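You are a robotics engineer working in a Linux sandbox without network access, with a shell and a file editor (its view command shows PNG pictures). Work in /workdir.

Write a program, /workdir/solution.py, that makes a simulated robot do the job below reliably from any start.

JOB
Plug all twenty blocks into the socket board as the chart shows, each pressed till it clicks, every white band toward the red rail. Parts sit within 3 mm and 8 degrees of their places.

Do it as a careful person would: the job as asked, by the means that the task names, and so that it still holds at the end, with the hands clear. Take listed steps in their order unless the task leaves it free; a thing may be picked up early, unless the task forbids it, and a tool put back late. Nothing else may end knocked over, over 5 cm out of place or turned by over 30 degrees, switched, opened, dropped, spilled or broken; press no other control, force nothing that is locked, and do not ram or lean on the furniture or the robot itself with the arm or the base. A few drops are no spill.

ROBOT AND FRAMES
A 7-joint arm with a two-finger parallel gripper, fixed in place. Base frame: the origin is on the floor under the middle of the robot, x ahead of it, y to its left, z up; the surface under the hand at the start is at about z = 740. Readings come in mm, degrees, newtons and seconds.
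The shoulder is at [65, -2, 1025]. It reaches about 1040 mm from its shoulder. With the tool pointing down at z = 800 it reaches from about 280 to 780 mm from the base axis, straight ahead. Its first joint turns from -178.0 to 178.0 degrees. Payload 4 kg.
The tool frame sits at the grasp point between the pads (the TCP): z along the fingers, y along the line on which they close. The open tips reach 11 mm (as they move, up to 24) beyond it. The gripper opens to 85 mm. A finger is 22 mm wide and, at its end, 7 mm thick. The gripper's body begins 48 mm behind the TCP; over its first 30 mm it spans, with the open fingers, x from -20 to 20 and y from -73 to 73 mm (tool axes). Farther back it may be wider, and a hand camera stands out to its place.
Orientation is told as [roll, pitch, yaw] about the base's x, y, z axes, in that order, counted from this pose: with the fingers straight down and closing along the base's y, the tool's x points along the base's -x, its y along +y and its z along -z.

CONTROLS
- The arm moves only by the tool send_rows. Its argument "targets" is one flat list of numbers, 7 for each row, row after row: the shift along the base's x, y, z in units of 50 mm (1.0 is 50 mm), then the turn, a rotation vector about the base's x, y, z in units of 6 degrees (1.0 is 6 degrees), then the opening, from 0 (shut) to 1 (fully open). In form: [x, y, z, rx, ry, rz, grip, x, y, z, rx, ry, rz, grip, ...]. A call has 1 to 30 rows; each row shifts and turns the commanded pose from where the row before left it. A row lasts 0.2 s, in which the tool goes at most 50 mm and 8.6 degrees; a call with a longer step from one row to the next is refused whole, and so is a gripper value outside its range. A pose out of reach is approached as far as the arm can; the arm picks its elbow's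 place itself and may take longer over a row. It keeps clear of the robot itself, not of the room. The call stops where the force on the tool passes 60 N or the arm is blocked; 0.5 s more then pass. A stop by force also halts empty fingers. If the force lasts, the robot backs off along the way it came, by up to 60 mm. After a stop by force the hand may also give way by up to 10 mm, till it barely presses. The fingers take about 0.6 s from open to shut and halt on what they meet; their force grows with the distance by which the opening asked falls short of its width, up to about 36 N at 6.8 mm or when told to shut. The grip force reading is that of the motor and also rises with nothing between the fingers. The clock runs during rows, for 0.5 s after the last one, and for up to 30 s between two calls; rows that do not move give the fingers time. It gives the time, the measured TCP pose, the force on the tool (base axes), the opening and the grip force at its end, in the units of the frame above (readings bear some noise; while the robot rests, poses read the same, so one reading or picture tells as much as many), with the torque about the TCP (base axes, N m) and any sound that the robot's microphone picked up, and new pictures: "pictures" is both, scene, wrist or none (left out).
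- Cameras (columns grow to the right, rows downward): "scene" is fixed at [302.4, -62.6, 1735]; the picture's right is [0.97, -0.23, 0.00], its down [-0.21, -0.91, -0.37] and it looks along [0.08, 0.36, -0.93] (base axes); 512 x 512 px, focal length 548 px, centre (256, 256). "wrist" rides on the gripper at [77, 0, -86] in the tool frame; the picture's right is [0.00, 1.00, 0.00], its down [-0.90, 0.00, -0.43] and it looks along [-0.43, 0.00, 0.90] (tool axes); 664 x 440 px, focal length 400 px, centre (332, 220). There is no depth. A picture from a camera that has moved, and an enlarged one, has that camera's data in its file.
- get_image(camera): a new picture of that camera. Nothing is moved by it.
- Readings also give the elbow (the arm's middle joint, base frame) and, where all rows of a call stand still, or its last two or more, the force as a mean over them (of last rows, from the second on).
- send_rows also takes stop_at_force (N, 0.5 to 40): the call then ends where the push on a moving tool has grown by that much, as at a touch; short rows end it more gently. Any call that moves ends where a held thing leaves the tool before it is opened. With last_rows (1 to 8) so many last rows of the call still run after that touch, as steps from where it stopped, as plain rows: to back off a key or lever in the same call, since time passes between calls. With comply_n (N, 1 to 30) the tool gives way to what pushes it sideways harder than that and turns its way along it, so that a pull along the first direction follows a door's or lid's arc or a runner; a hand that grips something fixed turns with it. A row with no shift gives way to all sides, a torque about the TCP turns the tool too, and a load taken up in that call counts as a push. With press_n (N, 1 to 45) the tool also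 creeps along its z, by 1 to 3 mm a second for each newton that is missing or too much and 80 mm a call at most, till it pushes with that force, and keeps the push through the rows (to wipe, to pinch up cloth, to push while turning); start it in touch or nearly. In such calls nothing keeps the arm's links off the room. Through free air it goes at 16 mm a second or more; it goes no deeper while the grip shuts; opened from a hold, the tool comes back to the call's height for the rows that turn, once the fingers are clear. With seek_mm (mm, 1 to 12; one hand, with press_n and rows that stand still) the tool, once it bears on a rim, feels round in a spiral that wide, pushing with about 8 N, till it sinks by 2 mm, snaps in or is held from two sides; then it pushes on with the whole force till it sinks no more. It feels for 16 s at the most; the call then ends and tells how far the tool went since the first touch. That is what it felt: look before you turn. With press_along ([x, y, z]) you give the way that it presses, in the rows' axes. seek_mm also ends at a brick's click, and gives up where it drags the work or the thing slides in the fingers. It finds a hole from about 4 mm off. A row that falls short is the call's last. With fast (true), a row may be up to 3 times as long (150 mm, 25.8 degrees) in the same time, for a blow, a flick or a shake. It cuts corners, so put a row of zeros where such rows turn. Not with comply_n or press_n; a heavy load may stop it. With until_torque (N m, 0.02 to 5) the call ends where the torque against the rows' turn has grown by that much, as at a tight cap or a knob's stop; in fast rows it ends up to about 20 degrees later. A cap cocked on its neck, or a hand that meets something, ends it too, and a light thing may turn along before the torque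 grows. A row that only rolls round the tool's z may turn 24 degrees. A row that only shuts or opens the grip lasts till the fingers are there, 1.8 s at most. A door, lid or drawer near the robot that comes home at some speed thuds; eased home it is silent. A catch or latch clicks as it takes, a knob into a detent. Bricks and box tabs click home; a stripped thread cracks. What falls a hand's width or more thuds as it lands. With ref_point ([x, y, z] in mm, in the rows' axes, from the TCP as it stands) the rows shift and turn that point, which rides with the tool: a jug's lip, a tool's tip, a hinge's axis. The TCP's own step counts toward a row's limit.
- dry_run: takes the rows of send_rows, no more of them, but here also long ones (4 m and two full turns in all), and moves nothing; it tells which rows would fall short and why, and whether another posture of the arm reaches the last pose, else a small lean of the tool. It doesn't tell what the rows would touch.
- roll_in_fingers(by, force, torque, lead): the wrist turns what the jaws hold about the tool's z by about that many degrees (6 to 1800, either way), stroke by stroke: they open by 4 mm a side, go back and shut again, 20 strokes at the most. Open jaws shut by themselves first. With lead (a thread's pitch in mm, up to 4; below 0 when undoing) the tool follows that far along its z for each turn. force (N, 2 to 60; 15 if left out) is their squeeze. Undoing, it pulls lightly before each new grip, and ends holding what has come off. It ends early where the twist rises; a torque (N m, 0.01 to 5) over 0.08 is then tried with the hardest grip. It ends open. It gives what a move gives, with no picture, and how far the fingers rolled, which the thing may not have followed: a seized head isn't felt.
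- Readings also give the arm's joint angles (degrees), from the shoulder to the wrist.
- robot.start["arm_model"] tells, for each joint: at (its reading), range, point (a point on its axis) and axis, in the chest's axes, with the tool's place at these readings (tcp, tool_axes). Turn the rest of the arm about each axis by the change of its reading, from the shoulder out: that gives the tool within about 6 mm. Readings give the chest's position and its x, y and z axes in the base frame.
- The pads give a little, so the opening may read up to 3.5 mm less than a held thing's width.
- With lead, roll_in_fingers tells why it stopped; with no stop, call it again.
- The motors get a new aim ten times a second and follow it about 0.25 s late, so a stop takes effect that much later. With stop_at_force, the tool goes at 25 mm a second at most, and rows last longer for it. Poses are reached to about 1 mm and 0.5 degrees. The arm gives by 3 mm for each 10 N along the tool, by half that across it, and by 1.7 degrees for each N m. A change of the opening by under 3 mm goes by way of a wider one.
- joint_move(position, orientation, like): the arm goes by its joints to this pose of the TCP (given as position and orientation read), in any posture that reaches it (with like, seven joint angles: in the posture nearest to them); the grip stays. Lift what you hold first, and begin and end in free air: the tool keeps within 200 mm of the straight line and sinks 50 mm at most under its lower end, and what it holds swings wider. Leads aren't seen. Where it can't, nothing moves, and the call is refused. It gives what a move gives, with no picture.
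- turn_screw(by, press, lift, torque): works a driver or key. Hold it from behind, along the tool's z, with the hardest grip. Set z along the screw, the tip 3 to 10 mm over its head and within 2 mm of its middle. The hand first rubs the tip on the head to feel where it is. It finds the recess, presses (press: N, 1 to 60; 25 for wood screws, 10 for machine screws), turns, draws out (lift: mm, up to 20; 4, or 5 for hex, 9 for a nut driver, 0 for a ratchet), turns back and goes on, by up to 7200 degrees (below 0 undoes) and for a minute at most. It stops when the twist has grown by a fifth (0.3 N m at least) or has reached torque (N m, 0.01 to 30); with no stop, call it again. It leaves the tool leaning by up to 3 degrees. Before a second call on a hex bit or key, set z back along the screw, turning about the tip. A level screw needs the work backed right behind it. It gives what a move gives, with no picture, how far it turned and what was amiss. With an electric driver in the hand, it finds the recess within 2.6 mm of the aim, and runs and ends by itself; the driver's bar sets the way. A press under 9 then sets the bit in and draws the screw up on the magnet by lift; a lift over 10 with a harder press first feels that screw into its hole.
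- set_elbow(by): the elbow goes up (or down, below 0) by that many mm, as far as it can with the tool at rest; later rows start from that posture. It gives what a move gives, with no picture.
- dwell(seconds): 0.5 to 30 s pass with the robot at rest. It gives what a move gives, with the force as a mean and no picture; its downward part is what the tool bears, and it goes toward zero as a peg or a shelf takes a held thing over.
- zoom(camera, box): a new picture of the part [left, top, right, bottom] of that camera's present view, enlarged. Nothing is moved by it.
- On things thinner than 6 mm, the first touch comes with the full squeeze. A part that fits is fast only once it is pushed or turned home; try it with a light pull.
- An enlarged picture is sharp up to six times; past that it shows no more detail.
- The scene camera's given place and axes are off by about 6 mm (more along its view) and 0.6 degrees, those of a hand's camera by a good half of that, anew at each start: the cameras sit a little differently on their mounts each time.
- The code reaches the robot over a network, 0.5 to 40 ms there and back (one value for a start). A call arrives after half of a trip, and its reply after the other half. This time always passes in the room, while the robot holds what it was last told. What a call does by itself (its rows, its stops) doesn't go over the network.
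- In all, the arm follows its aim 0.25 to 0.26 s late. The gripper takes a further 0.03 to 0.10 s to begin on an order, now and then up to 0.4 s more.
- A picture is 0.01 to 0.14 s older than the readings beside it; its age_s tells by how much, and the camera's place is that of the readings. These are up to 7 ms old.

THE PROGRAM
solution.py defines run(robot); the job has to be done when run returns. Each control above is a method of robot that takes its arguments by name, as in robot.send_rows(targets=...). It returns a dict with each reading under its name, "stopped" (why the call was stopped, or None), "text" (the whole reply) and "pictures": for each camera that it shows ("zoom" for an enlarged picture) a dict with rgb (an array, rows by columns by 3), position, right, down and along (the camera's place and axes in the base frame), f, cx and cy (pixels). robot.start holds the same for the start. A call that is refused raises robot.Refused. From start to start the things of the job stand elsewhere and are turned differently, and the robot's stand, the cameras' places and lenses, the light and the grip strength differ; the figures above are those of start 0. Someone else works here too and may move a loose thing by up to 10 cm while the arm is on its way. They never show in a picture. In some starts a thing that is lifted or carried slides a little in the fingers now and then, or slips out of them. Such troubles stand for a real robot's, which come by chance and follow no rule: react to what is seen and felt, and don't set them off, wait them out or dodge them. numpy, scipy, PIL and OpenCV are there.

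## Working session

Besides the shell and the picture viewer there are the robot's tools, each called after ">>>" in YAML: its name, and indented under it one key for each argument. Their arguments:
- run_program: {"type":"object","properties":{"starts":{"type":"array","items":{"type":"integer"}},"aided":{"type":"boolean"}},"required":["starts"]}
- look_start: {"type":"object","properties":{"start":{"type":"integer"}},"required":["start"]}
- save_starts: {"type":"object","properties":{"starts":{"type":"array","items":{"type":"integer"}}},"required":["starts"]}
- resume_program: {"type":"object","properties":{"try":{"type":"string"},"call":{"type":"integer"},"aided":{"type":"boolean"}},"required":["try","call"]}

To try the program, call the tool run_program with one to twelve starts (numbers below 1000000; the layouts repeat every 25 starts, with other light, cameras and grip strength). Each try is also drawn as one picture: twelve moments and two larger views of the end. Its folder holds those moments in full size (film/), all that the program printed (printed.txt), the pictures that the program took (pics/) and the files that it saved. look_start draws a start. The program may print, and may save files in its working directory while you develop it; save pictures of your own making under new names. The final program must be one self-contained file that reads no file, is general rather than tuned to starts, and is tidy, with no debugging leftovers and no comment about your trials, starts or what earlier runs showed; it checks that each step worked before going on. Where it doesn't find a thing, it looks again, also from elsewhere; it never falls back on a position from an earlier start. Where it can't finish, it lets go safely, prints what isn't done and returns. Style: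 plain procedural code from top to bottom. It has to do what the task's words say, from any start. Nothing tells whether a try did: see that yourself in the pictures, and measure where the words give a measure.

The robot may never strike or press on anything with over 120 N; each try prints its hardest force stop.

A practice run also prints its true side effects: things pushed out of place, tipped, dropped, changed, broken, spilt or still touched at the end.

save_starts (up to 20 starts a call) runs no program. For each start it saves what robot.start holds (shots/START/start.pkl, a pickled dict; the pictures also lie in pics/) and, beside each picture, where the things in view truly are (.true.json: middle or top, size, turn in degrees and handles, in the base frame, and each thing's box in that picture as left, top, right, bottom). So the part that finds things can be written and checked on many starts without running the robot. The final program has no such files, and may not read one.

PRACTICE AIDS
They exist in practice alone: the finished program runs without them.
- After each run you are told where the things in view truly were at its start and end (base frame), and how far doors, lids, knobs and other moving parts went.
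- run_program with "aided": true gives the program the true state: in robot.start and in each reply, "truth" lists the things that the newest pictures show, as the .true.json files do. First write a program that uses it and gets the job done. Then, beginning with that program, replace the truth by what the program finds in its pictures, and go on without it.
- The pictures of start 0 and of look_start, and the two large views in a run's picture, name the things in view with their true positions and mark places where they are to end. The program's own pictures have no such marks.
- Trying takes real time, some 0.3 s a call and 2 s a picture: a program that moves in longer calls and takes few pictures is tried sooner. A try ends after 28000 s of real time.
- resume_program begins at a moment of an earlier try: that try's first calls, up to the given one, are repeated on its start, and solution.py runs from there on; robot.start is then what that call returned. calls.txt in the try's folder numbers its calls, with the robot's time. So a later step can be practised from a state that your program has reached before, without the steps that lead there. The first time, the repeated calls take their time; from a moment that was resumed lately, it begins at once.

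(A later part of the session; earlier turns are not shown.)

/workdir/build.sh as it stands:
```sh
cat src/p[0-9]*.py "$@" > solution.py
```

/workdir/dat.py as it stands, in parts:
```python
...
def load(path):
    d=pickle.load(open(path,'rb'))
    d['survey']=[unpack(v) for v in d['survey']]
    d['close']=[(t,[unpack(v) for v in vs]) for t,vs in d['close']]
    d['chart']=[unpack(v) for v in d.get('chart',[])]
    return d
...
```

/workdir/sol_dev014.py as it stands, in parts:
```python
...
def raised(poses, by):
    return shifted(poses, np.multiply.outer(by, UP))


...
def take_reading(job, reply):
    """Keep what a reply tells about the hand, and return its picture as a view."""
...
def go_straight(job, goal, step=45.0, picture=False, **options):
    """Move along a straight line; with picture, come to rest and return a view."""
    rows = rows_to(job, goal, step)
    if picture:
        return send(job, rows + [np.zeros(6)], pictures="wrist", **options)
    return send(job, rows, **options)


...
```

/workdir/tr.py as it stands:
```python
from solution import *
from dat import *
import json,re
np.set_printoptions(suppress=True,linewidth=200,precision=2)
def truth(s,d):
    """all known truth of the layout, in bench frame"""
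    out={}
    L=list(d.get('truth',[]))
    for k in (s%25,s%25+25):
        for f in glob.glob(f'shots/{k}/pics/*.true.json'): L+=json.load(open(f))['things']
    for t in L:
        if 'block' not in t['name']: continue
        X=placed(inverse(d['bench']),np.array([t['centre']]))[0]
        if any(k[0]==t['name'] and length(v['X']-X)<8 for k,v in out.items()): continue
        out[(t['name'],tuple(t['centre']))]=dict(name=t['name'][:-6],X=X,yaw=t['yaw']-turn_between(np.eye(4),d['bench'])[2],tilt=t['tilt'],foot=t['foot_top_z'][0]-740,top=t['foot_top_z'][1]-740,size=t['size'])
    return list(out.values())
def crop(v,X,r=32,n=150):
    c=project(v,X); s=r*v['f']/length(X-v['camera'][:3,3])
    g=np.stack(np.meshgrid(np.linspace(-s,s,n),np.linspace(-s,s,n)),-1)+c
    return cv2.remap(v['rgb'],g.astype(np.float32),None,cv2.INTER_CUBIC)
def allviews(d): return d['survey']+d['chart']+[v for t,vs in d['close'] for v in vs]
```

View /workdir/runs/015_start120/film.png

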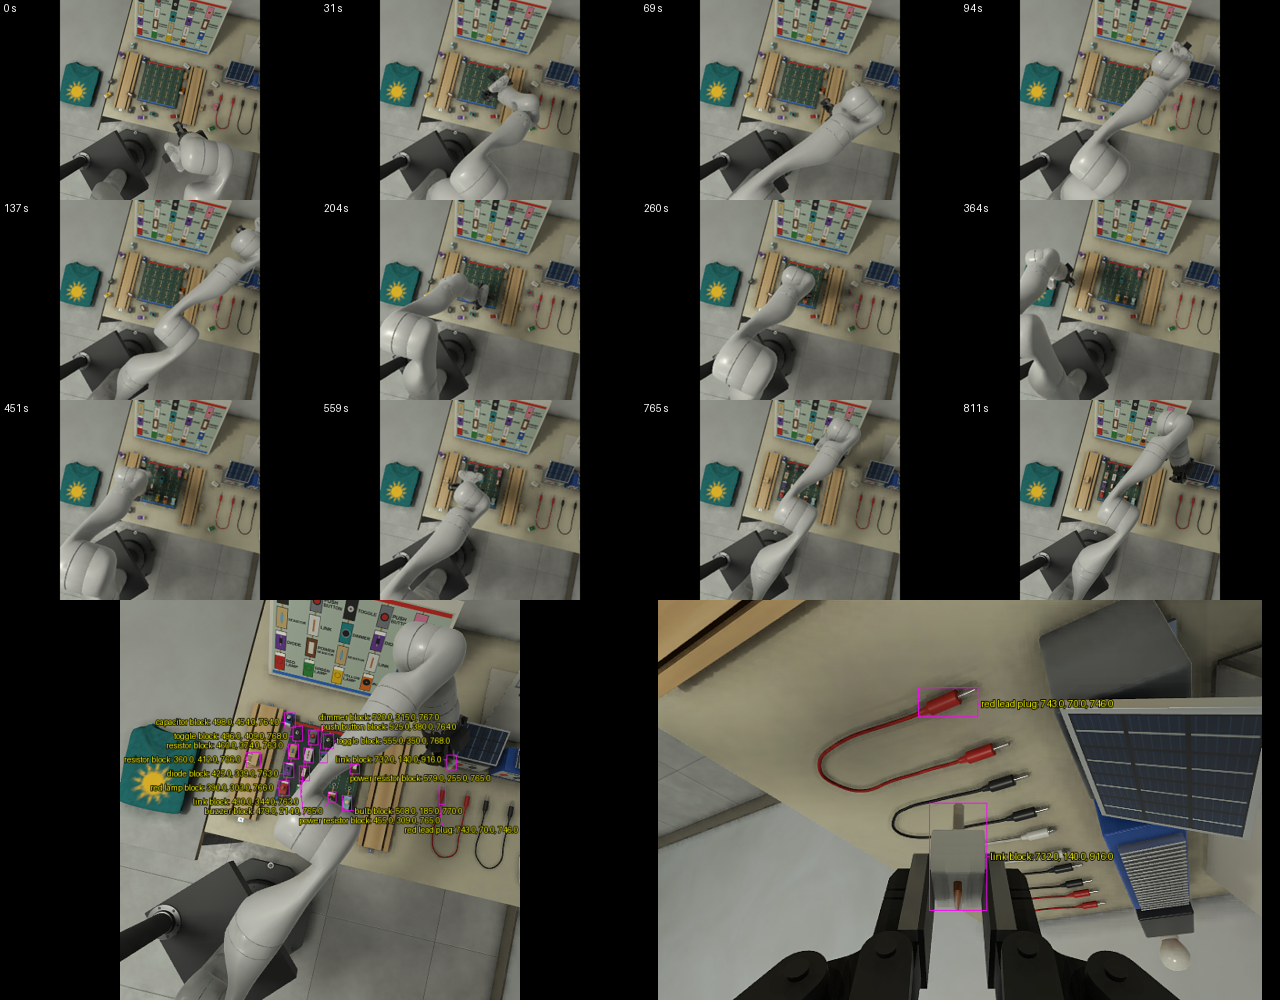

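```bash
cd /workdir; cat src/p4_blocks.py
```

```text
# ---------------------------------------------------------------- colours

TABLE_COLOUR = np.array([150.0, 150.0, 135.0])
PAINTS = {"black": (43, 45, 48), "grey": (112, 120, 129), "white": (200, 206, 206), "pink": (194, 118, 152),
          "tan": (186, 166, 120), "teal": (30, 126, 135), "purple": (99, 62, 150), "brown": (105, 70, 50),
          "blue": (38, 79, 161), "red": (182, 44, 40), "green": (47, 131, 62), "yellow": (212, 180, 30),
          "orange": (201, 105, 34), "pale blue": (147, 188, 204), "sky": (90, 140, 185), "cream": (208, 205, 166),
          "rust": (147, 66, 39), "copper": (160, 100, 60), "steel": (160, 163, 163), "navy": (35, 45, 75)}
# For each kind: how many, the body's paint, the paint and size (half x, half y, height) of its part, and if banded.
KINDS = {"toggle": (2, "black", "steel", (3, 3.5, 15), False),
         "push button": (2, "grey", "red", (5, 5, 7), False),
         "light sensor": (1, "pink", "rust", (3.5, 3.5, 3), False),
         "resistor": (2, "tan", "sky", (2.2, 6, 4), False),
         "link": (2, "white", "copper", (1.2, 10, 4), False),
         "dimmer": (1, "teal", "black", (5.5, 5.5, 13), False),
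         "diode": (2, "purple", "black", (2.5, 4.5, 5), True),
         "power resistor": (2, "brown", "white", (4.5, 11, 9), False),
         "capacitor": (1, "blue", "navy", (5, 5, 17), True),
         "red lamp": (1, "red", "red", (4.5, 4.5, 11), True),
         "green lamp": (1, "green", "green", (4.5, 4.5, 11), True),
         "yellow lamp": (1, "yellow", "yellow", (4.5, 4.5, 11), True),
         "buzzer": (1, "orange", "black", (6.5, 6.5, 9), True),
         "bulb": (1, "pale blue", "cream", (5, 5, 17), False)}
COLOUR_BINS = (24, 52, 52)


def colour_bins(rgb):
    """The bin of each white-balanced colour, by lightness and two hue axes that are finest near grey."""
    red, green, blue = np.moveaxis(np.log(np.maximum(rgb, 0) + 12, dtype=np.float32), -1, 0)
    places = [((red + green + blue) / 3 - 2.9) / 0.12, np.arcsinh((red - green) / 0.12) / 0.13 + 26,
              np.arcsinh(((red + green) / 2 - blue) / 0.12) / 0.13 + 26]
    return np.ravel_multi_index([place.astype(int) for place in places], COLOUR_BINS, mode="clip")


def colour_shares(bins):
    counts = np.bincount(bins.ravel(), minlength=np.prod(COLOUR_BINS)).astype(np.float32)
    return gaussian_filter(counts.reshape(COLOUR_BINS), 0.9, mode="nearest").ravel() / max(bins.size, 1)


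def paint_shares(paint, gain):
    """The colours that a paint takes in light and shade, with gloss and with light off the table."""
    random, count = np.random.default_rng(0), 60000
    side = random.random((count, 1)) < 0.4
    shade = np.where(side, 0.58, 0.9) * np.exp(random.normal(0, 0.2, (count, 1)))
    tint = np.array([1.03, 1.0, 0.88]) ** (random.random((count, 1)) * np.where(side, 1.1, 0.15))
    gloss = np.exp(random.normal(-5.2, 1.6, (count, 1))) * shade ** 2
    light = ((np.array(PAINTS[paint]) / 255 * shade) ** 2.2 + gloss) ** (1 / 2.2) * tint * 255
    light = light * np.exp(random.normal(0, 0.01, (count, 3))) + random.normal(0, 1.0, (count, 3))
    return colour_shares(colour_bins(np.minimum(light, 255 * gain)))


def redrawn(job, view, axes, target, step, size):
    """A view as a camera at its place but with other axes would show it, at so many mm a pixel at the target."""
    eye = view["camera"][:3, 3]
    local = (target - eye) @ axes
    focal = local[2] / step
    result = {"camera": pose(axes, eye), "f": focal, "centre": (size - 1) / 2 - local[:2] / step}
    pixels = project(view, eye + 1000 * rays(result, grid(np.arange(size), np.arange(size))[:, ::-1]))
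    pixels = pixels.reshape(size, size, 2)
    result["rgb"] = sample(view["rgb"], pixels) * job["gain"].astype(np.float32)
    result["clear"] = sample(view["clear"], pixels) > 250
    result["ground"] = np.zeros((size, size), np.uint8)
    for number, solids in enumerate(job["fixed"].values(), 1):
        for frame, half in zip(*solids):
            corners = np.clip(project(result, placed(frame, grid(*[(-1, 1)] * 3) * half)), -9000, 9000)
            cv2.fillConvexPoly(result["ground"], cv2.convexHull(np.round(corners).astype(np.int32)), number)
    return result


def seen_from_above(job, view):
    eye, along = view["camera"][:3, 3], view["camera"][:3, 2]
    middle = eye + along * (eye[2] - 20) / max(-along[2], 0.5)
    return redrawn(job, view, np.diag([1.0, -1.0, -1.0]), np.r_[middle[:2], 20], 1.5, 380)


def colours_at(views, points):
    """The colours that the views show at the points, all in one list."""
    pixels = [project(view, points) for view in views]
    return np.concatenate([sample(view["rgb"], at)[sample(view["clear"], at) > 250] for view, at in zip(views, pixels)])


def balance_colours(job, views):
    """Find the gains that give the table before and behind the board its known colour."""
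    places = grid(np.arange(-120, 121, 5), np.r_[np.arange(-220, -125, 5), np.arange(125, 175, 5)], [0])
    job["gain"] = TABLE_COLOUR / np.median(colours_at(views, places), 0)
    job["paints"] = {paint: paint_shares(paint, job["gain"]) for paint in PAINTS}


def learn_grounds(job, views):
    """Learn what colours the table and each fixed thing have in this light."""
    tops = [seen_from_above(job, view) for view in views]
    bins = np.concatenate([colour_bins(top["rgb"][top["clear"]]) for top in tops])
    grounds = np.concatenate([top["ground"][top["clear"]] for top in tops])
    job["grounds"] = np.array([colour_shares(bins[grounds == number]) for number in range(len(job["fixed"]) + 1)])
    job["grounds"] = 0.97 * job["grounds"] + 0.03 * job["grounds"][0] + 0.1 / job["grounds"].shape[1]


def paint_maps(job, view, paints):
    """For each paint, how much more a pixel of a redrawn view looks like it than like the ground: -1 to 1."""
    bins = colour_bins(view["rgb"])
    ground = job["grounds"][view["ground"], bins]
    return [np.clip(np.log(job["paints"][paint][bins] / ground + 1e-3) / 2, -1, 1) * view["clear"] for paint in paints]


# ---------------------------------------------------------------- finding blocks

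def part_box(kind):
    x, y, height = KINDS[kind][3]
    return boxes([(-x, x, -y, y, BODY[2], BODY[2] + height)])


def face_points(solid, pitch):
    """Points all over a box, each with its outward normal times its area."""
    middle, half = solid[0][0, :3, 3], solid[1][0]
    counts = np.maximum(np.round(2 * half / pitch), 1)
    points, normals = [], []
    for axis, side in grid((0, 1, 2), (-1, 1)):
        spots = grid(*[[side] if other == axis else (np.arange(count) + 0.5) / count * 2 - 1
                       for other, count in enumerate(counts)])
        points.append(middle + spots * half)
        normals.append(np.tile(np.eye(3)[axis] * side * 4 * half.prod() / half[axis] / len(spots), (len(spots), 1)))
    return np.concatenate(points), np.concatenate(normals)


@functools.cache
def block_model(kind):
    """Points on a block's faces and edges, and how much of each shows from each of 11 x 11 x 11 directions."""
    body, part = (np.eye(4)[None], BODY[None]), part_box(kind)
    (skin, normals), (extra, extra_normals) = face_points(body, 4.3), face_points(part, 4.3)
    layers = np.r_[(skin[:, 1] > BAND_START) * KINDS[kind][4], np.full(len(extra), 2)]
    skin, normals = np.vstack([skin, extra]), np.vstack([normals, 2 * extra_normals])
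    pins = grid([0], PIN_TIPS[:, 1], (-11, -14, -17, -20))
    edges, axes = np.vstack([EDGE_POINTS, pins]), np.r_[EDGE_DIRECTIONS.argmax(1), np.full(len(pins), 2)]
    ways = unit(grid(*[np.linspace(-1, 1, 11)] * 3))
    facing = np.where(EDGE_SIGNS == 0, -1, EDGE_SIGNS * ways[:, None])
    shown = np.clip(facing.max(2) / 0.25, 0, 1) * np.where(np.sort(facing, 2)[..., 1] > 0.1, 0.5, 1)
    weights = np.hstack([np.maximum(ways @ normals.T, 0) / 800,
                         np.hstack([shown, np.full((len(ways), len(pins)), 1.5)]) * np.sqrt(1 - ways[:, axes] ** 2) / 32])
    points = np.vstack([skin, edges])
    cores = joined((body[0], body[1] - 0.5), part)
    weights[hidden(np.tile(points, (len(ways), 1)), np.repeat(ways * 300, len(points), 0), cores).reshape(weights.shape)] = 0
    return {"points": np.c_[points, np.ones(len(points))].T.astype(np.float32), "layers": layers, "axes": axes,
            "weights": weights.astype(np.float32)}


def patch_round(job, view, kind, place):
    """A view's surroundings of a place as maps of a kind's paints and of the edges' directions."""
    along = unit(place - view["camera"][:3, 3])
    right = unit(np.cross(view["camera"][:3, 1], along))
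    patch = redrawn(job, view, np.array([right, np.cross(along, right), along]).T, place, 1.0, 104)
    body, band, part = np.float32(paint_maps(job, patch, (KINDS[kind][1], "white", KINDS[kind][2])))
    patch["paints"] = np.vstack([body, band, cv2.dilate(np.maximum(part, -0.5), np.ones((3, 3), np.uint8))])
    image = cv2.GaussianBlur(np.log(patch["rgb"] + 20), (0, 0), 0.6)
    image = 2 * image - image.mean(2, keepdims=True)
    across, down = cv2.Sobel(image, -1, 1, 0) / 8, cv2.Sobel(image, -1, 0, 1) / 8
    doubled = np.dstack([(across ** 2 - down ** 2).sum(2), (2 * across * down).sum(2)])
    whole = cv2.erode(patch["clear"].astype(np.uint8), np.ones((5, 5), np.uint8))[..., None]
    patch["edges"] = doubled / (length(doubled)[..., None] + 0.07 ** 2) * whole
    return patch


def match_scores(patches, kind, blocks, blur):
    """How well a block at each of the poses explains the patches' (paints, edges)."""
    model = block_model(kind)
    count = len(model["layers"])
    scores = np.zeros((2, len(blocks)))
    for patch in patches:
        local = (inverse(patch["camera"]) @ blocks)[:, :3].astype(np.float32)
        way = -unit(np.einsum("nij,ni->nj", local[:, :, :3], local[:, :, 3]))
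        weights = model["weights"][np.round(way * 5 + 5).astype(int) @ (121, 11, 1)]
        x, y, z = np.moveaxis((local.reshape(-1, 4) @ model["points"]).reshape(len(blocks), 3, -1), 1, 0)
        scale, middle = np.float32(patch["f"]) / z, np.float32(patch["centre"][0])
        columns, rows = x * scale + middle, np.clip(y * scale + middle, 0, 103)
        paints = cv2.remap(cv2.GaussianBlur(patch["paints"], (0, 0), 0.7 * blur), columns[:, :count],
                           rows[:, :count] + np.float32(104 * model["layers"]), cv2.INTER_LINEAR)
        edges = cv2.remap(cv2.GaussianBlur(patch["edges"], (0, 0), blur) * np.float32(np.hypot(1, 0.8 * blur)),
                          columns[:, count:], rows[:, count:], cv2.INTER_LINEAR)
        angle = 2 * np.arctan2(local[:, 1, :3], local[:, 0, :3])
        edges = edges[..., 0] * np.cos(angle)[:, model["axes"]] + edges[..., 1] * np.sin(angle)[:, model["axes"]]
        scores += np.einsum("nk,nk->n", weights[:, :count], paints), -np.einsum("nk,nk->n", weights[:, count:], edges)
    return scores / len(patches)


def likely_places(job, views, kinds, corner, far_corner):
    """For each kind, the places (score, x, y, z) within a box where several views show a blob of its paints."""
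    spans = [np.arange(low, high + 1, 5.0) for low, high in zip(corner, far_corner)]
    places = grid(*spans)
    votes, counts = np.zeros((len(kinds), len(places)), np.float32), np.zeros(len(places))
    for view in views:
        inside = np.nonzero(sample(view["clear"], project(view, places)) > 250)[0]
        top = seen_from_above(job, view)
        pixels = project(top, places[inside])
        inside, pixels = inside[(np.abs(pixels - 190) < 185).all(1)], pixels[(np.abs(pixels - 190) < 185).all(1)]
        if not len(inside):
            continue
        counts[inside] += 1
        for row, kind in enumerate(kinds):
            body, part = (np.maximum(image, 0).astype(np.float32) for image in paint_maps(job, top, KINDS[kind][1:3]))
            blob = 1.2 * cv2.blur(cv2.blur(body, (15, 15)), (11, 11)) - 1.7 * cv2.blur(body, (45, 45))
            spot = cv2.blur(part, (7, 7)) - 2 * cv2.blur(part, (25, 25))
            spot = cv2.blur(cv2.dilate(np.clip(spot, 0, 0.15), np.ones((17, 17), np.uint8)), (13, 13))
            votes[row, inside] += sample(blob + spot * (1 if KINDS[kind][2] in ("black", "steel", "white") else 1.5), pixels)
    free = point_gaps(places, joined(*job["tall"].values())).min(1) > 5
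    votes = (votes / (counts + 1) * (counts >= 2) * free).reshape(len(kinds), *map(len, spans))
    peaks = (votes == maximum_filter(votes, (1, 7, 7, 9))) & (votes > 0.04)
    found = [np.c_[vote[peak], places[peak.ravel()]] for vote, peak in zip(votes, peaks)]
    return {kind: rows[np.argsort(-rows[:, 0])] for kind, rows in zip(kinds, found)}


def views_of(job, views, place, most=6):
    """The nearest views that show a place."""
    tall = joined(*job["tall"].values())
    around = place + grid((-10, 10), (-10, 10), [0])
    showing = [view for view in views if (sample(view["clear"], project(view, around)) > 250).sum() >= 3
               and not hidden(place[None], view["camera"][:3, 3], tall)[0]]
    return sorted(showing, key=lambda view: length(place - view["camera"][:3, 3]))[:most]


def distinct(blocks, scores, most, apart):
    """The best poses that are turned against each other by more than an angle."""
    chosen, scores = [], scores.copy()
    while len(chosen) < most and scores.max() > -np.inf:
        chosen.append(blocks[scores.argmax()])
        scores[np.einsum("nij,ij->n", blocks[:, :3, :3], chosen[-1][:3, :3]) > 1 + 2 * np.cos(np.radians(apart))] = -np.inf
    return np.array(chosen)


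def climb(patches, kind, blocks, sizes):
    """Improve each pose by random steps of shrinking size."""
    random = np.random.default_rng(0)
    for size in sizes:
        steps = random.normal(0, size, (len(blocks), 40, 6)) * (1, 1, 1, 3, 5, 3)
        steps[:, 0] = 0
        tries = blocks[:, None] @ pose(turn(steps[..., 3:].reshape(-1, 3)).reshape(-1, 40, 3, 3), steps[..., :3])
        scores = match_scores(patches, kind, tries.reshape(-1, 4, 4), max(size, 1.0)).sum(0).reshape(-1, 40)
        best = np.take_along_axis(steps, np.argsort(-scores, 1)[:, :5, None], 1)
        blocks = nudged(blocks, np.average(best, 1, (8, 5, 3, 2, 1)))
    return blocks, scores.max(1)


TURNS = grid(np.arange(0, 360, 18), (0, -25, 25, -55, 55, -85, 85), np.arange(0, 360, 22.5))
TURNS = TURNS[(np.abs(TURNS[:, 1]) < 30) | (TURNS[:, 0] % 36 == 0) & (TURNS[:, 2] % 45 == 0)]
TURNS = turn_about(2, TURNS[:, 0]) @ turn_about(0, TURNS[:, 1]) @ turn_about(1, TURNS[:, 2])
TWINS = pose(np.concatenate([turn_about(1, np.arange(0, 360, 90)) @ turn_about(2, flip) for flip in (0, 180)]))


def block_boxes(kind, block=np.eye(4), margin=0.0):
    """A block's body, pins and part as boxes."""
    x, y, height = KINDS[kind][3]
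    return boxes([np.c_[-BODY, BODY].ravel(), (-2, 2, 7.5, 11.5, -23, -8), (-2, 2, -11.5, -7.5, -23, -8),
                  (-x, x, -y, y, BODY[2], BODY[2] + height)], block, margin)


def oddness(job, kind, blocks):
    """A penalty for poses that float, sink into something or stand on their heads."""
    x, y, height = KINDS[kind][3]
    points = placed(blocks, np.vstack([EDGE_POINTS, grid([0], PIN_TIPS[:, 1], (-14, -18, -23)),
                                       grid((-0.7 * x, 0.7 * x), (-y, y), [BODY[2] + height])]))
    gaps = np.minimum(point_gaps(points, job["supports"]).min(2), points[..., 2]).min(1)
    return np.minimum(0.06 * np.maximum(np.abs(gaps) - 1.5, 0), 0.4) + 0.15 * (blocks[:, 2, 2] < -0.7)


def levelled(block):
    """A pose that all but rests on a face or on its pins, made to rest just so."""
    axis = np.abs(block[2, :3]).argmax()
    if abs(block[2, axis]) < np.cos(np.radians(3.5)):
        return block
    axes = turn(np.degrees(np.cross(block[:3, axis] * np.sign(block[2, axis]), UP))) @ block[:3, :3]
    heights = np.add.outer((0, RACK_TOP, BOARD_TOP), (BODY[axis], BODY[axis] + PIN_LENGTH * (axis == 2))).ravel()
    rise = heights[np.abs(heights - block[2, 3]).argmin()] - block[2, 3]
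    return raised(pose(axes, block[:3, 3]), rise if abs(rise) < 1.3 else 0.0)


def fit_block(job, views, kind, place, solids):
    """The block of a kind, near a place, that explains the views best, with its scores."""
    views = views_of(job, views, place)
    if len(views) < 2:
        return None
    patches = [patch_round(job, view, kind, place) for view in views]
    blocks = pose(TURNS, place)
    blocks = distinct(blocks, match_scores(patches, kind, blocks, 4.0).sum(0), 10, 35)
    blocks = distinct(*climb(patches, kind, blocks, (4.0, 3.2, 2.5)), 4, 15)
    blocks, scores = climb(patches, kind, blocks, (2.2, 1.8, 1.4))
    twins = blocks[scores.argmax()] @ TWINS[1:8 if KINDS[kind][4] else 4]
    blocks, scores = climb(patches, kind, np.concatenate([blocks, twins]), (1.5, 1.2, 0.9))
    blocks = distinct(blocks, scores - oddness(job, kind, blocks), 3, 12)
    fits = [fit_edges(views, block, part_box(kind), solids, (2.5, 1.5, 1.0)) for block in blocks]
    blocks, shares = map(np.array, zip(*fits))
    paints, edges = match_scores(patches, kind, blocks, 1.0)
    scores = paints + edges + shares - oddness(job, kind, blocks)
    best = scores.argmax()
    return {"kind": kind, "pose": levelled(blocks[best]), "paint": paints[best], "share": shares[best],
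            "score": scores[best]}


def overlapping(block, others):
    return any(clearance(block["pose"], boxes(np.c_[3 - BODY, BODY - 3].ravel()),
                         (other["pose"][None], BODY[None]))[0] < 0 for other in others)


def find_blocks(job, views, missing, known, corner, far_corner):
    """Blocks of the missing kinds (a list that may repeat them) that the views show within a box."""
    places = likely_places(job, views, sorted(set(missing)), corner, far_corner)
    fits, chosen = [], []
    for rank in range(12):
        for kind, rows in places.items():
            sure = [block for block in chosen if block["score"] > 1.6 and block["paint"] > 0.25]
            if rank >= len(rows) or sum(block["kind"] == kind for block in sure) >= missing.count(kind):
                continue
            if any(length(block["pose"][:3, 3] - rows[rank, 1:]) < 13 for block in sure + known):
                continue
            solids = joined(job["supports"], *[block_boxes(block["kind"], block["pose"]) for block in sure + known])
            fit = fit_block(job, views, kind, rows[rank, 1:], solids)
            if fit and fit["share"] > 0.42 and fit["paint"] > -0.05 and fit["score"] > 1.1:
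                fits.append(fit)
            chosen = []
            for fit in sorted(fits, key=lambda fit: -fit["score"]):
                if (sum(block["kind"] == fit["kind"] for block in chosen) < missing.count(fit["kind"])
                        and not overlapping(fit, chosen + known)):
                    chosen.append(fit)
    return chosen
```

```bash
cd /workdir; sed -n '/^def camera_over/,$p' src/p2_bench.py; sed -n '/^def furnish/,$p' src/p5_room.py; cat h1.py; cat dat.py
```

```text
def camera_over(job, x, y, height, yaw=0.0, pitch=CAMERA_PITCH):
    """The tool pose that holds the camera at a place, at the hand's far side; at full pitch it looks straight down."""
    axes = turn_about(2, bearing_of(job, (x, y)) + 180 + yaw) @ TOOL_DOWN @ turn_about(1, pitch)
    return pose(axes, np.array([x, y, height]) - axes @ CAMERA_PLACE)


def picture_from(job, tools):
    """A view from the first of the tool poses that can be reached."""
    for tool in tools:
        if travel(job, tool):
            return send(job, [np.zeros(6)], pictures="wrist")
    return None


def find_board(job):
    """Find the board, look at it from several sides, and return those views once the fit is good."""
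    robot, table = job["robot"], 740.0
    for bearing in (None, 0, 70, -35, 35):
        job["bench"], job["mount_error"], job["tall"] = pose(origin=(0, 0, table)), np.eye(4), {}
        job["home"] = camera_over(job, 470, 0, 420)
        wrist = look(job)
        if bearing is not None:
            wrist = picture_from(job, [pose(turn_about(2, bearing)) @ job["home"]]) or wrist
        scene = new_view(robot.get_image(camera="scene")["pictures"]["scene"])
        scene["camera"] = inverse(job["bench"]) @ scene["given"]
        score, board = max((rough_board(view, BOARD_TOP) for view in (scene, wrist)), key=lambda match: match[0])
        if score < 0.25:
            continue
        job["bench"], job["tool"] = job["bench"] @ board, inverse(board) @ job["tool"]
        job["home"] = camera_over(job, 0, 0, 370)
        job["tall"] = {"beyond": boxes([(-400, 900, 230, 700, 0, 280)])}
        views = [picture_from(job, [job["home"]])]
        if views[0] is None:
            continue
        before = job["bench"]
        if centre_on_sockets(job, views[0]) < 0.45:
            continue
        job["tool"] = views[0]["tool"] = inverse(job["bench"]) @ before @ job["tool"]
        calibrate(job, views, 4)
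        for x, y, height, yaw, pitch in ((-70, 10, 230, -70, 8), (-40, 0, 240, -70, 32),
                                         (40, 0, 240, 70, 32), (70, 10, 230, 70, 8)):
            view = picture_from(job, [camera_over(job, x, y, height + more, yaw, pitch) for more in (0, 50)])
            if view is not None:
                views.append(view)
                calibrate(job, views, 9)
        if len(views) >= 4 and calibrate(job, views, 3) < 0.5:
            return views
    return None


def new_job(robot):
    job = {"robot": robot, "arm": arm_measures(robot.start), "bench": np.eye(4), "mount_error": np.eye(4),
           "read_error": np.zeros(3), "heard": "", "opening": FULLY_OPEN, "load": [], "tall": {}, "loose": [],
           "plugged": [], "clutter": boxes([]), "tried": [], "refused": [], "parked": []}
    take_reading(job, robot.start)
    return job
def furnish(job, chart, racks, panel):
    """Note the room that the found things take."""
    job["racks"] = racks
    job["tall"] = {"chart": joined(boxes([(-212, 212, -5, 309, -12, 1)], chart @ CHART_LEAN),
                                   boxes([(-212, 212, 5, 215, 0, 8), (-150, 150, 60, 200, 0, 100)], chart))}
    if panel is not None:
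        job["tall"]["solar kit"] = joined(
            boxes([(-61, 61, -46, 46, -6, 2)], panel @ PANEL_LEAN),
            boxes([(-52, 52, -52, 42, 0, 85), (52, 400, -52, 60, 0, 90), (20, 400, 85, 300, 0, 30)], panel),
            boxes([(25, 400, 0, 320, -40, 3)], panel @ pose(origin=(0, 85, 0)) @ CHART_LEAN))
    job["fixed"] = {"racks": joined(*[boxes([(-41, 41, -155, 155, 0, RACK_TOP)], rack) for rack in racks]),
                    "board": boxes([(-104.5, 104.5, -111, 111, 0, BOARD_TOP)]), "tall": joined(*job["tall"].values())}
    bars = [(x0, x1, -155, 155, -20, RACK_TOP) for x0, x1 in ((-41, -29), (-23, 23), (29, 41))]
    job["supports"] = joined(boxes([(-104.5, 104.5, -111, 111, -20, BOARD_TOP)]), *[boxes(bars, rack) for rack in racks])
from f6 import *
def big(v,B,kind,n=300,r=30):
    X=B[:3,3]; im=crop(v,X,r,n); c=project(v,X); s=r*v['f']/length(X-v['camera'][:3,3])
    f=lambda P:(((project(v,placed(B,np.array(P,float)))-c)/s+1)*(n-1)/2*16).round().astype(int)
    C=grid(*[(-1,1)]*3); P=f(C*BODY); eye=placed(inverse(B),v['camera'][:3,3][None])[0]
    for p in P: cv2.circle(im,tuple(p),24,(255,0,255),1,cv2.LINE_AA,4)
    for y in (9.5,-9.5): cv2.circle(im,tuple(f([(0,y,-23)])[0]),24,(0,255,0),1,cv2.LINE_AA,4)
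    return im
if __name__=='__main__':
    d=sys.argv[1]; ims=[]
    for n in sys.argv[2:]:
        f=glob.glob(f'runs/{d}/h*{int(n):03d}.pkl')[0]; v,kind,a,b=pickle.load(open(f,'rb')); v=unpack(v)
        im=big(v,a if b is None else b,kind); cv2.putText(im,f"{n} {'None' if b is None else ''}",(2,14),0,.5,(255,255,0)); ims.append(im)
    sheet(ims,4,'v/m.png')
import pickle,glob,cv2,numpy as np
def unpack(v):
    v=dict(v); v['rgb']=cv2.imdecode(v.pop('png'),1); return v
def load(path):
    d=pickle.load(open(path,'rb'))
    d['survey']=[unpack(v) for v in d['survey']]
    d['close']=[(t,[unpack(v) for v in vs]) for t,vs in d['close']]
    d['chart']=[unpack(v) for v in d.get('chart',[])]
    return d
def sheet(ims,cols,out,scale=1.0):
    ims=[cv2.resize(i,None,fx=scale,fy=scale,interpolation=cv2.INTER_CUBIC if scale>1 else cv2.INTER_AREA) for i in ims]
    h=max(i.shape[0] for i in ims); w=max(i.shape[1] for i in ims)
    rows=(len(ims)+cols-1)//cols
    M=np.zeros((rows*h,cols*w,3),np.uint8)
    for k,i in enumerate(ims): M[(k//cols)*h:(k//cols)*h+i.shape[0],(k%cols)*w:(k%cols)*w+i.shape[1]]=i
    cv2.imwrite(out,M[...,::-1])
```

```bash
cd /workdir; cat f6.py | head -40; sh build.sh; python h1.py 014_start120 77 && cp v/m.png v/a.png; python h1.py 014_start122 73 159 && python - <<'E'
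import cv2,numpy as np
a=cv2.imread('v/a.png'); b=cv2.imread('v/m.png'); cv2.imwrite('v/m.png',np.hstack([a[:,:300],b[:,:600]]))
E
grep -n -B3 -A14 "^MOVE 12 res" runs/014_start120/log.txt | cut -c1-170
```

```text
from tr import *
import time,sys
def drawn(v,B,kind,n=150):
    X=B[:3,3]; im=crop(v,X,32,n); c=project(v,X); s=32*v['f']/length(X-v['camera'][:3,3])
    f=lambda P:(((project(v,placed(B,np.array(P,float)))-c)/s+1)*(n-1)/2*16).round().astype(int)
    C=grid(*[(-1,1)]*3); P=f(C*BODY); eye=placed(inverse(B),v['camera'][:3,3][None])[0]
    for i in range(8):
        for j in range(i):
            if np.abs(C[i]-C[j]).sum()==2 and ((C[i]+C[j])/2*eye>BODY).any(): cv2.line(im,tuple(P[i]),tuple(P[j]),(0,255,255) if (C[i,1]>0 and C[j,1]>0 and KINDS[kind][4]) else (255,0,255),1,cv2.LINE_AA,4)
    for y in (9.5,-9.5): a,b=f([(0,y,-8),(0,y,-23)]); cv2.line(im,tuple(a),tuple(b),(0,255,0),1,cv2.LINE_AA,4)
    return im
def get(s):
    d=load(glob.glob(f'runs/*_start{s}/data.pkl')[-1]); job=pickle.load(open(glob.glob(f'runs/*_start{s}/job.pkl')[-1],'rb'))
    for v in allviews(d): v['clear']=clear_of_fingers(v)
    return d,job
if __name__=='__main__':
  for s in map(int,sys.argv[1:]):
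    d,job=get(s); T=truth(s,d); vs=d['survey']+d['chart']
    t0=time.time(); L=likely_places(job,vs,list(KINDS),(-340,-250),(460,310)); print(s,'places',round(time.time()-t0,1))
    for k in KINDS:
        tt=[t for t in T if t['name']==k]; o=[]
        for t in tt:
            dist=length(L[k][:,1:3]-t['X'][:2]) if len(L[k]) else np.array([99]); i=dist.argmin(); o.append((int(i),int(dist[i])))
        print('  ',k.ljust(15),L[k][:7,0],o)
238-      feel 7.0 -> [ 0.1  0.6  6.7  0.1  0.  -0. ] [0.5 0.2 0.8] False
239-  set_down None [-178.4  -19.3   26. ] t90 y-0 done [ 0.3  0.1  3.4 -0.1 -0.1 -0. ] [0.5 0.2 0.8]
240-      open 43.0 42.8 [-0.4 -0.1  0.1]
241:MOVE 12 resistor [-178.1  -19.2   26. ] t90 y-0 c4.7/6.6 w34/47 tw0 38>52 cell 1 call 302 t 532.7 real 447 cpu 50
242-      open 47.0 46.9 [-0.4  1.1  0.3]
243-    refit resistor 1 [77] None s0.88 p-0.39 e0.70
244-  TAKE FAILED
245-  find 4 views [-293.1 -134.2    9. ] [-63.1  95.8  59. ] 1 missing 1 s
246-      NOT FOUND ['resistor']
247-MOVE 13 diode [-241.9  104.9   23. ] t0 y-131 c1.6/1.9 w18/31 tw0 0>0 cell 2 call 316 t 563.2 real 461 cpu 51
248-      open 31.0 30.9 [0.1 0.3 0.1]
249-    refit diode 1 [82] [ 0.1  0.1 -0.   0.   0.   0.6] s0.85 p0.43 e0.65
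250-      feel 28.6 -> [-0.8  0.2 -0.8 -0.1  0.1 -0.4] [-0.6  0.3 -0.2] True
251-      feel 0.7 -> [ 0.7  0.8  0.6 -0.   0.   0.3] [ 0.6 -0.2  0. ] True
252-      feel 0.6 -> [ 0.5 -0.8 -1.  -0.   0.   0.1] [-0.1  0.1  0.1] True
253-      feel 0.7 -> [-1.4  0.1  1.   0.4 -0.3  0.1] [ 0.9 -0.1 -0.5] True
254-      feel 0.8 -> [-0.2  0.1 -0.7  0.1 -0.1 -0. ] [ 0.1 -0.1 -0.4] True
255-      feel 17.6 -> [ 0.5  0.6  0.7 -0.2  0.2  0.1] [-0.3  0.6 -0.6] True
```

View /workdir/v/m.png

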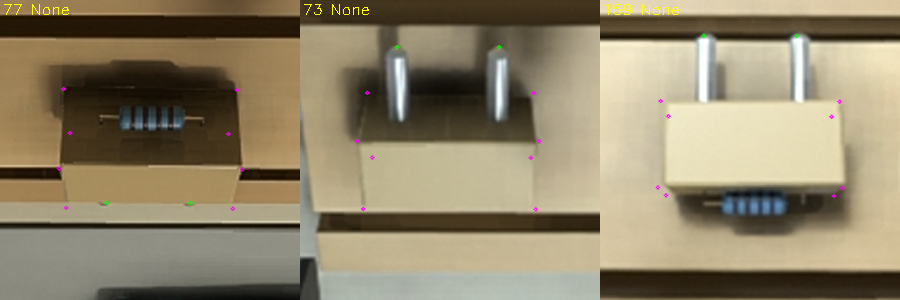

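```bash
cd /workdir; cat > src/t1.py <<'E'
import pickle,time,glob,os
np.set_printoptions(suppress=True,linewidth=200,precision=1)
def run(robot):
    s=os.getcwd().split('_start')[1]
    job=pickle.load(open(f'/workdir/runs/014_start{s}/job.pkl','rb')); job['robot']=robot
    job['opening']=85
    r=robot.send_rows(targets=[0,0,0,0,0,0,1]); take_reading(job,r)
    print(r['t'],job['joints'],job['tool'][:3,3],r['elbow'])
    for by in (400,400):
        r=robot.set_elbow(by=by); take_reading(job,r); print(r['t'],job['joints'],job['tool'][:3,3],r['elbow'],r['stopped'],[l for l in r['text'].splitlines() if 'reach' in l or 'elbow' in l])
    for k in range(3):
        go_straight(job,raised(job['tool'],40)); print(job['joints'],job['tool'][:3,3])
E
sh build.sh src/t1.py; grep -n "^MOVE 1 " runs/014_start121/log.txt
```

```text
97:MOVE 1 toggle [121.1 -77.1  21.1] t26 y-32 c4.1/4.6 w34/47 tw0 4>22 cell 0 call 108 t 194.9 real 271 cpu 43
```

>>> resume_program:
  try: "runs/014_start121"
  call: 110

```text
start 121: the program ran to its end; ended at 221 s after 6 calls; force stops 0; side effects: none; picture: runs/017_start121/film.png
truly, at the start (base frame, mm): toggle block middle [392.0, 227.0, 761.0], turned 102.0 degrees; resistor block middle [365.0, 553.0, 754.0], turned 169.0 degrees; diode block middle [128.0, 545.0, 749.0], turned 121.0 degrees; red lamp block middle [604.0, 233.0, 761.0], turned 139.0 degrees; push button block middle [437.0, 22.0, 759.0], turned -56.0 degrees; link block middle [229.0, 278.0, 757.0], turned -167.0 degrees; power resistor block middle [10.0, 425.0, 749.0], turned -27.0 degrees; green lamp block middle [438.0, 271.0, 762.0], turned -109.0 degrees; toggle block middle [368.0, 602.0, 749.0], turned 102.0 degrees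; dimmer block middle [273.0, 216.0, 762.0], turned 74.0 degrees; resistor block middle [509.0, 150.0, 756.0], turned -154.0 degrees; yellow lamp block middle [126.0, 473.0, 761.0], turned 150.0 degrees; push button block middle [471.0, 137.0, 749.0], turned -93.0 degrees; diode block middle [186.0, 246.0, 758.0], turned -43.0 degrees; link block middle [472.0, 65.0, 757.0], turned 25.0 degrees; buzzer block middle [405.0, 651.0, 760.0], turned 142.0 degrees
truly, at the end (base frame, mm): toggle block middle [392.0, 227.0, 761.0], turned 102.0 degrees; resistor block middle [365.0, 553.0, 754.0], turned 169.0 degrees; diode block middle [128.0, 545.0, 749.0], turned 121.0 degrees; red lamp block middle [604.0, 233.0, 761.0], turned 139.0 degrees; push button block middle [437.0, 22.0, 759.0], turned -56.0 degrees; link block middle [229.0, 278.0, 757.0], turned -167.0 degrees; power resistor block middle [10.0, 425.0, 749.0], turned -27.0 degrees; green lamp block middle [438.0, 271.0, 762.0], turned -109.0 degrees; toggle block middle [368.0, 602.0, 749.0], turned 102.0 degrees; dimmer block middle [273.0, 216.0, 762.0], turned 74.0 degrees; resistor block middle [509.0, 150.0, 756.0], turned -154.0 degrees; yellow lamp block middle [126.0, 473.0, 761.0], turned 150.0 degrees; push button block middle [471.0, 137.0, 749.0], turned -93.0 degrees; diode block middle [186.0, 246.0, 758.0], turned -43.0 degrees; link block middle [472.0, 65.0, 757.0], turned 25.0 degrees; buzzer block middle [405.0, 651.0, 760.0], turned 142.0 degrees
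213.3 [  41.7   60.9  -73.7  133.   115.4   65.1 -108.9] [-243.4 -107.7   82.5] [336.6, 235.2, 1236.4]
216.3 [  77.6   32.3  -13.   134.2  147.1   23.3 -155.7] [-243.2 -107.9   82.4] [113.7, 218.3, 1381.8] None ['elbow: [113.7, 218.3, 1381.8]', 'out of reach, approached as far as the arm can: row 1']
217.1 [  77.6   32.3  -13.   134.2  147.    23.3 -155.6] [-243.4 -107.7   82.6] [113.7, 218.3, 1381.8] None ['elbow: [113.7, 218.3, 1381.8]', 'out of reach, approached as far as the arm can: row 1']
[  80.9   24.6   -8.2  132.7  139.    14.2 -148. ] [-242.5 -107.9  122.1]
[  49.6   26.   -49.2  129.1   96.    26.8 -101.6] [-242.4 -108.2  162.5]
[ 39.3  23.4 -61.6 125.5  78.7  29.8 -83.7] [-241.9 -108.4  202.4]
```

```bash
cd /workdir; grep -n -A26 "^MOVE 25 push" runs/014_start122/log.txt | cut -c1-170; awk '/^== /{s=$2} s=="014_start120"' o1.txt | cut -c1-150 | grep -v "travel FAILED" | tail -32; grep -h "^      joints" runs/014_start11[4-9]/log.txt runs/014_start123/log.txt | cut -c1-130 | head -20
```

```text
525:MOVE 25 push button [256.8 157.2  23. ] t0 y-173 c1.8/6.4 w34/47 tw0 15>15 cell 12 call 610 t 1208.6 real 757 cpu 72
526-      open 47.0 46.8 [-0.2  0.2  0.4]
527-    refit push button 1 [125] [ 0.1  0.3 -0.   0.  -0.  -0.1] s0.80 p0.99 e0.58
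528-      feel 34.2 -> [ 3.   0.7 -1.9 -0.1 -0.   0.4] [-0.2 -0.8  0.5] True
529-      feel 3.3 -> [-0.9  0.   0.3 -0.1 -0.  -0.1] [-1.4  0.1  0.4] True
530-      feel 18.1 -> [ 0.1  1.1  0.1 -0.1 -0.  -0. ] [ 0.2 -0.2  0.4] True
531-      feel 0.6 -> [-0.7  0.   0.3 -0.1 -0.  -0. ] [-1.1  0.3 -0.5] True
532-      open 0.0 33.8 [0.  0.3 1. ]
533-    seen 126 [ 0.1  0.3  0.1 -0.7  0.5  0.3] [0.75] (0.7, 3)
534-      feel 40.5 -> [ 1.9 -0.9  1.4  0.   0.1 -0.2] [0.9 0.1 0.5] True
535-    seen 127 [ 0.  -0.1 -0.  -0.3  0.3 -0.1] [0.82] (0.7, 3)
536-      feel 3.8 -> [-0.1  0.5  0.1 -0.2  0.3 -0.2] [ 0.4  0.8 -0.4] True
537-      ! 627 [] stopped in row 7: the force on the tool changed by as much as was aske [ 0.3 -1.   0.4] 33.8
538-      feel 22.5 -> [-0.3  0.5 16.2 -0.1  0.   0. ] [ 0.3 -1.   0.4] False
539-    push  [ 0.1  0.4 19.5 -0.3  0.3 -0.2] left 13.2 [ 0.3 -1.   0.4] 
540-    seen 128 [ 3.6 -0.3  0.2  1.9 -1.9 -1.6] [0.81] (3, 0.7)
541-  set_down 12 [42. 75. 28.] t0 y-0 BLOCKED [ 2.4  0.8 21.3  1.8 -1.6 -1.9] [ 0.8 -0.6  0.3]
542-  LAY DOWN
543-      ! 632 [] stopped in row 19: the force on the tool changed by as much as was ask [ 0.1 -0.4  1.5] 33.8
544-      feel 106.6 -> [ 0.2 -0.  40.7  0.   0.   0. ] [ 0.1 -0.4  1.5] False
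545-      open 45.8 45.6 [-0.7 -0.3  0.5]
546-  DELIVER FAILED 45.6 [  80.1 -158.5   88.8] t180 y-53
547-  find 4 views [ -34.9 -273.5    9. ] [195.1 -43.5  59. ] 2 missing 1 s
548-      push button [ 117.2 -212.1    9. ] t90 y138 S2.27 s0.70 p0.86
549-      NOT FOUND ['resistor']
550-MOVE 26 push button [ 117.2 -212.1    9. ] t90 y138 c4.9/11.4 w34/47 tw0 38>52 cell None call 644 t 1273.0 real 791 cpu 76
551-      open 47.0 47.1 [-0.3 -0.7 -0.4]
    push SEEK [-0. 0.3 20.4 0.2 -0.2 -0.2] left 1.5 [0.2 0.5 0.7] heard: snap
MOVE 12 resistor [-178.1 -19.2 26. ] t90 y-0 c4.7/6.6 w34/47 tw0 38>52 cell 1
    refit resistor 1 [77] None s0.88 p-0.39 e0.70
    TAKE FAILED
    NOT FOUND ['resistor']
MOVE 16 toggle [-123.7 -169.6 23. ] t0 y173 c1.6/2.0 w18/31 tw0 0>0 cell 0
    push SEEK [-0.3 -0.3 19.5 -0.1 -0.1 0. ] left 0.6 [-1.6 1.3 0.3] heard: snap
MOVE 19 link [278.3 66.4 23. ] t0 y-118 c2.3/3.3 w18/31 tw0 30>30 cell 14
    LAY DOWN
    DELIVER FAILED 30.9 [265.3 66.7 95.3] t150 y-27
    NOT FOUND ['resistor']
MOVE 20 link [276.2 61.9 23. ] t0 y63 c2.0/3.1 w18/31 tw0 30>30 cell 14
    refit link 1 [107] None s0.84 p-0.12 e0.62
    TAKE FAILED
    NOT FOUND ['resistor']
MOVE 22 push button [276.1 162.9 23. ] t0 y-93 c2.3/3.7 w18/31 tw0 38>38 cell 12
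    CHECK 19 loose []
MOVE 25 link [203.4 41.2 25. ] t0 y-180 c1.6/2.2 w18/31 tw0 8>8 cell 14
    NOT FOUND ['resistor']
    CHECKED 19 call 595 t 1058.2 real 728 cpu 81
    NOT FOUND ['resistor']
    CHECK 19 loose []
    NOT FOUND ['resistor']
    CHECKED 19 call 653 t 1145.9 real 779 cpu 93
    NOT FOUND ['resistor']
    CHECK 19 loose []
    NOT FOUND ['resistor']
    CHECKED 19 call 711 t 1235.5 real 829 cpu 103
    NOT FOUND ['resistor']
    CHECK 19 loose []
    NOT FOUND ['resistor']
    CHECKED 19 call 770 t 1328.7 real 881 cpu 113 | moves 25
      joints [ 42.  59.   0.  40.   1. 104.   3.] [ 56.8  71.9   0.4  21.  -22.6  83.8 -97.9] 337.6
      joints [ 52.  12.   0. 108.   4.  35.  -9.] [ 56.8  71.9   0.4  21.  -22.6  83.8 -97.9] 331.6
      joints [ 52.  12.   0. 108.   4.  35.  -9.] [ 56.8  71.9   0.4  21.  -22.6  83.8 -97.9] 331.6
      joints [60. 37.  0. 85. 32. 70. 61.] [ 27.7  42.8  -1.4 114.9 117.9 -67.6 -23.8] 216.8
      joints [60. 37.  0. 85. 32. 70. 61.] [ 27.7  42.8  -1.4 114.9 117.9 -67.6 -23.8] 216.8
      joints [55. 37.  0. 89. 34. 64. 62.] [ 27.6  35.3  -1.3 113.9 120.5 -72.  -31.5] 255.6
      joints [55. 42.  0. 92. 37. 58. 57.] [ 27.8  31.2  -1.4 112.  121.8 -75.  -36.9] 282.9
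      joints [55. 37.  0. 89. 34. 64. 62.] [ 27.8  31.2  -1.4 112.  121.8 -75.  -36.9] 262.9
      joints [55. 42.  0. 92. 37. 58. 57.] [ 40.3  33.7  -1.9 100.2  82.2 -10.6   4.3] 233.2
      joints [47. 48.  0. 79. 36. 60. 68.] [ 43.5  30.4   2.5  98.2 105.8 -13.  -21.2] 245.0
      joints [47. 44.  0. 76. 34. 66. 72.] [ 43.5  30.4   2.5  98.2 105.8 -13.  -21.2] 219.3
      joints [52. 43.  0. 73. 33. 71. 71.] [ 43.5  30.4   2.5  98.2 105.8 -13.  -21.2] 178.8
      joints [47. 42.  0. 93. 39. 54. 62.] [ 50.1  27.6  12.5  95.6 116.5 -19.3 -34.8] 298.3
      joints [47. 37.  0. 90. 36. 60. 68.] [ 50.1  27.6  12.5  95.6 116.5 -19.3 -34.8] 270.4
      joints [ 42.  24.   0.  90. -32.  22. 116.] [ 50.1  27.6  12.5  95.6 116.5 -19.3 -34.8] 55.0
      joints [ 12.  48.   0.  67. -26.  83. -49.] [ 54.8  25.6  19.4  92.4 124.  -24.5 -44.2] 306.1
      joints [ 42.  22.   0.  86. -26.  27. 109.] [ 54.8  25.6  19.4  92.4 124.  -24.5 -44.2] 55.0
      joints [  8.  51.   0.  57. -25.  91. -49.] [ 54.8  25.6  19.4  92.4 124.  -24.5 -44.2] 328.0
      joints [30. 42.  0. 82.  0. 56. 11.] [ 58.2  24.1  24.5  88.5 129.9 -29.7 -51.7] 333.3
      joints [30. 38.  0. 78.  0. 64. 11.] [ 58.2  24.1  24.5  88.5 129.9 -29.7 -51.7] 296.4
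```

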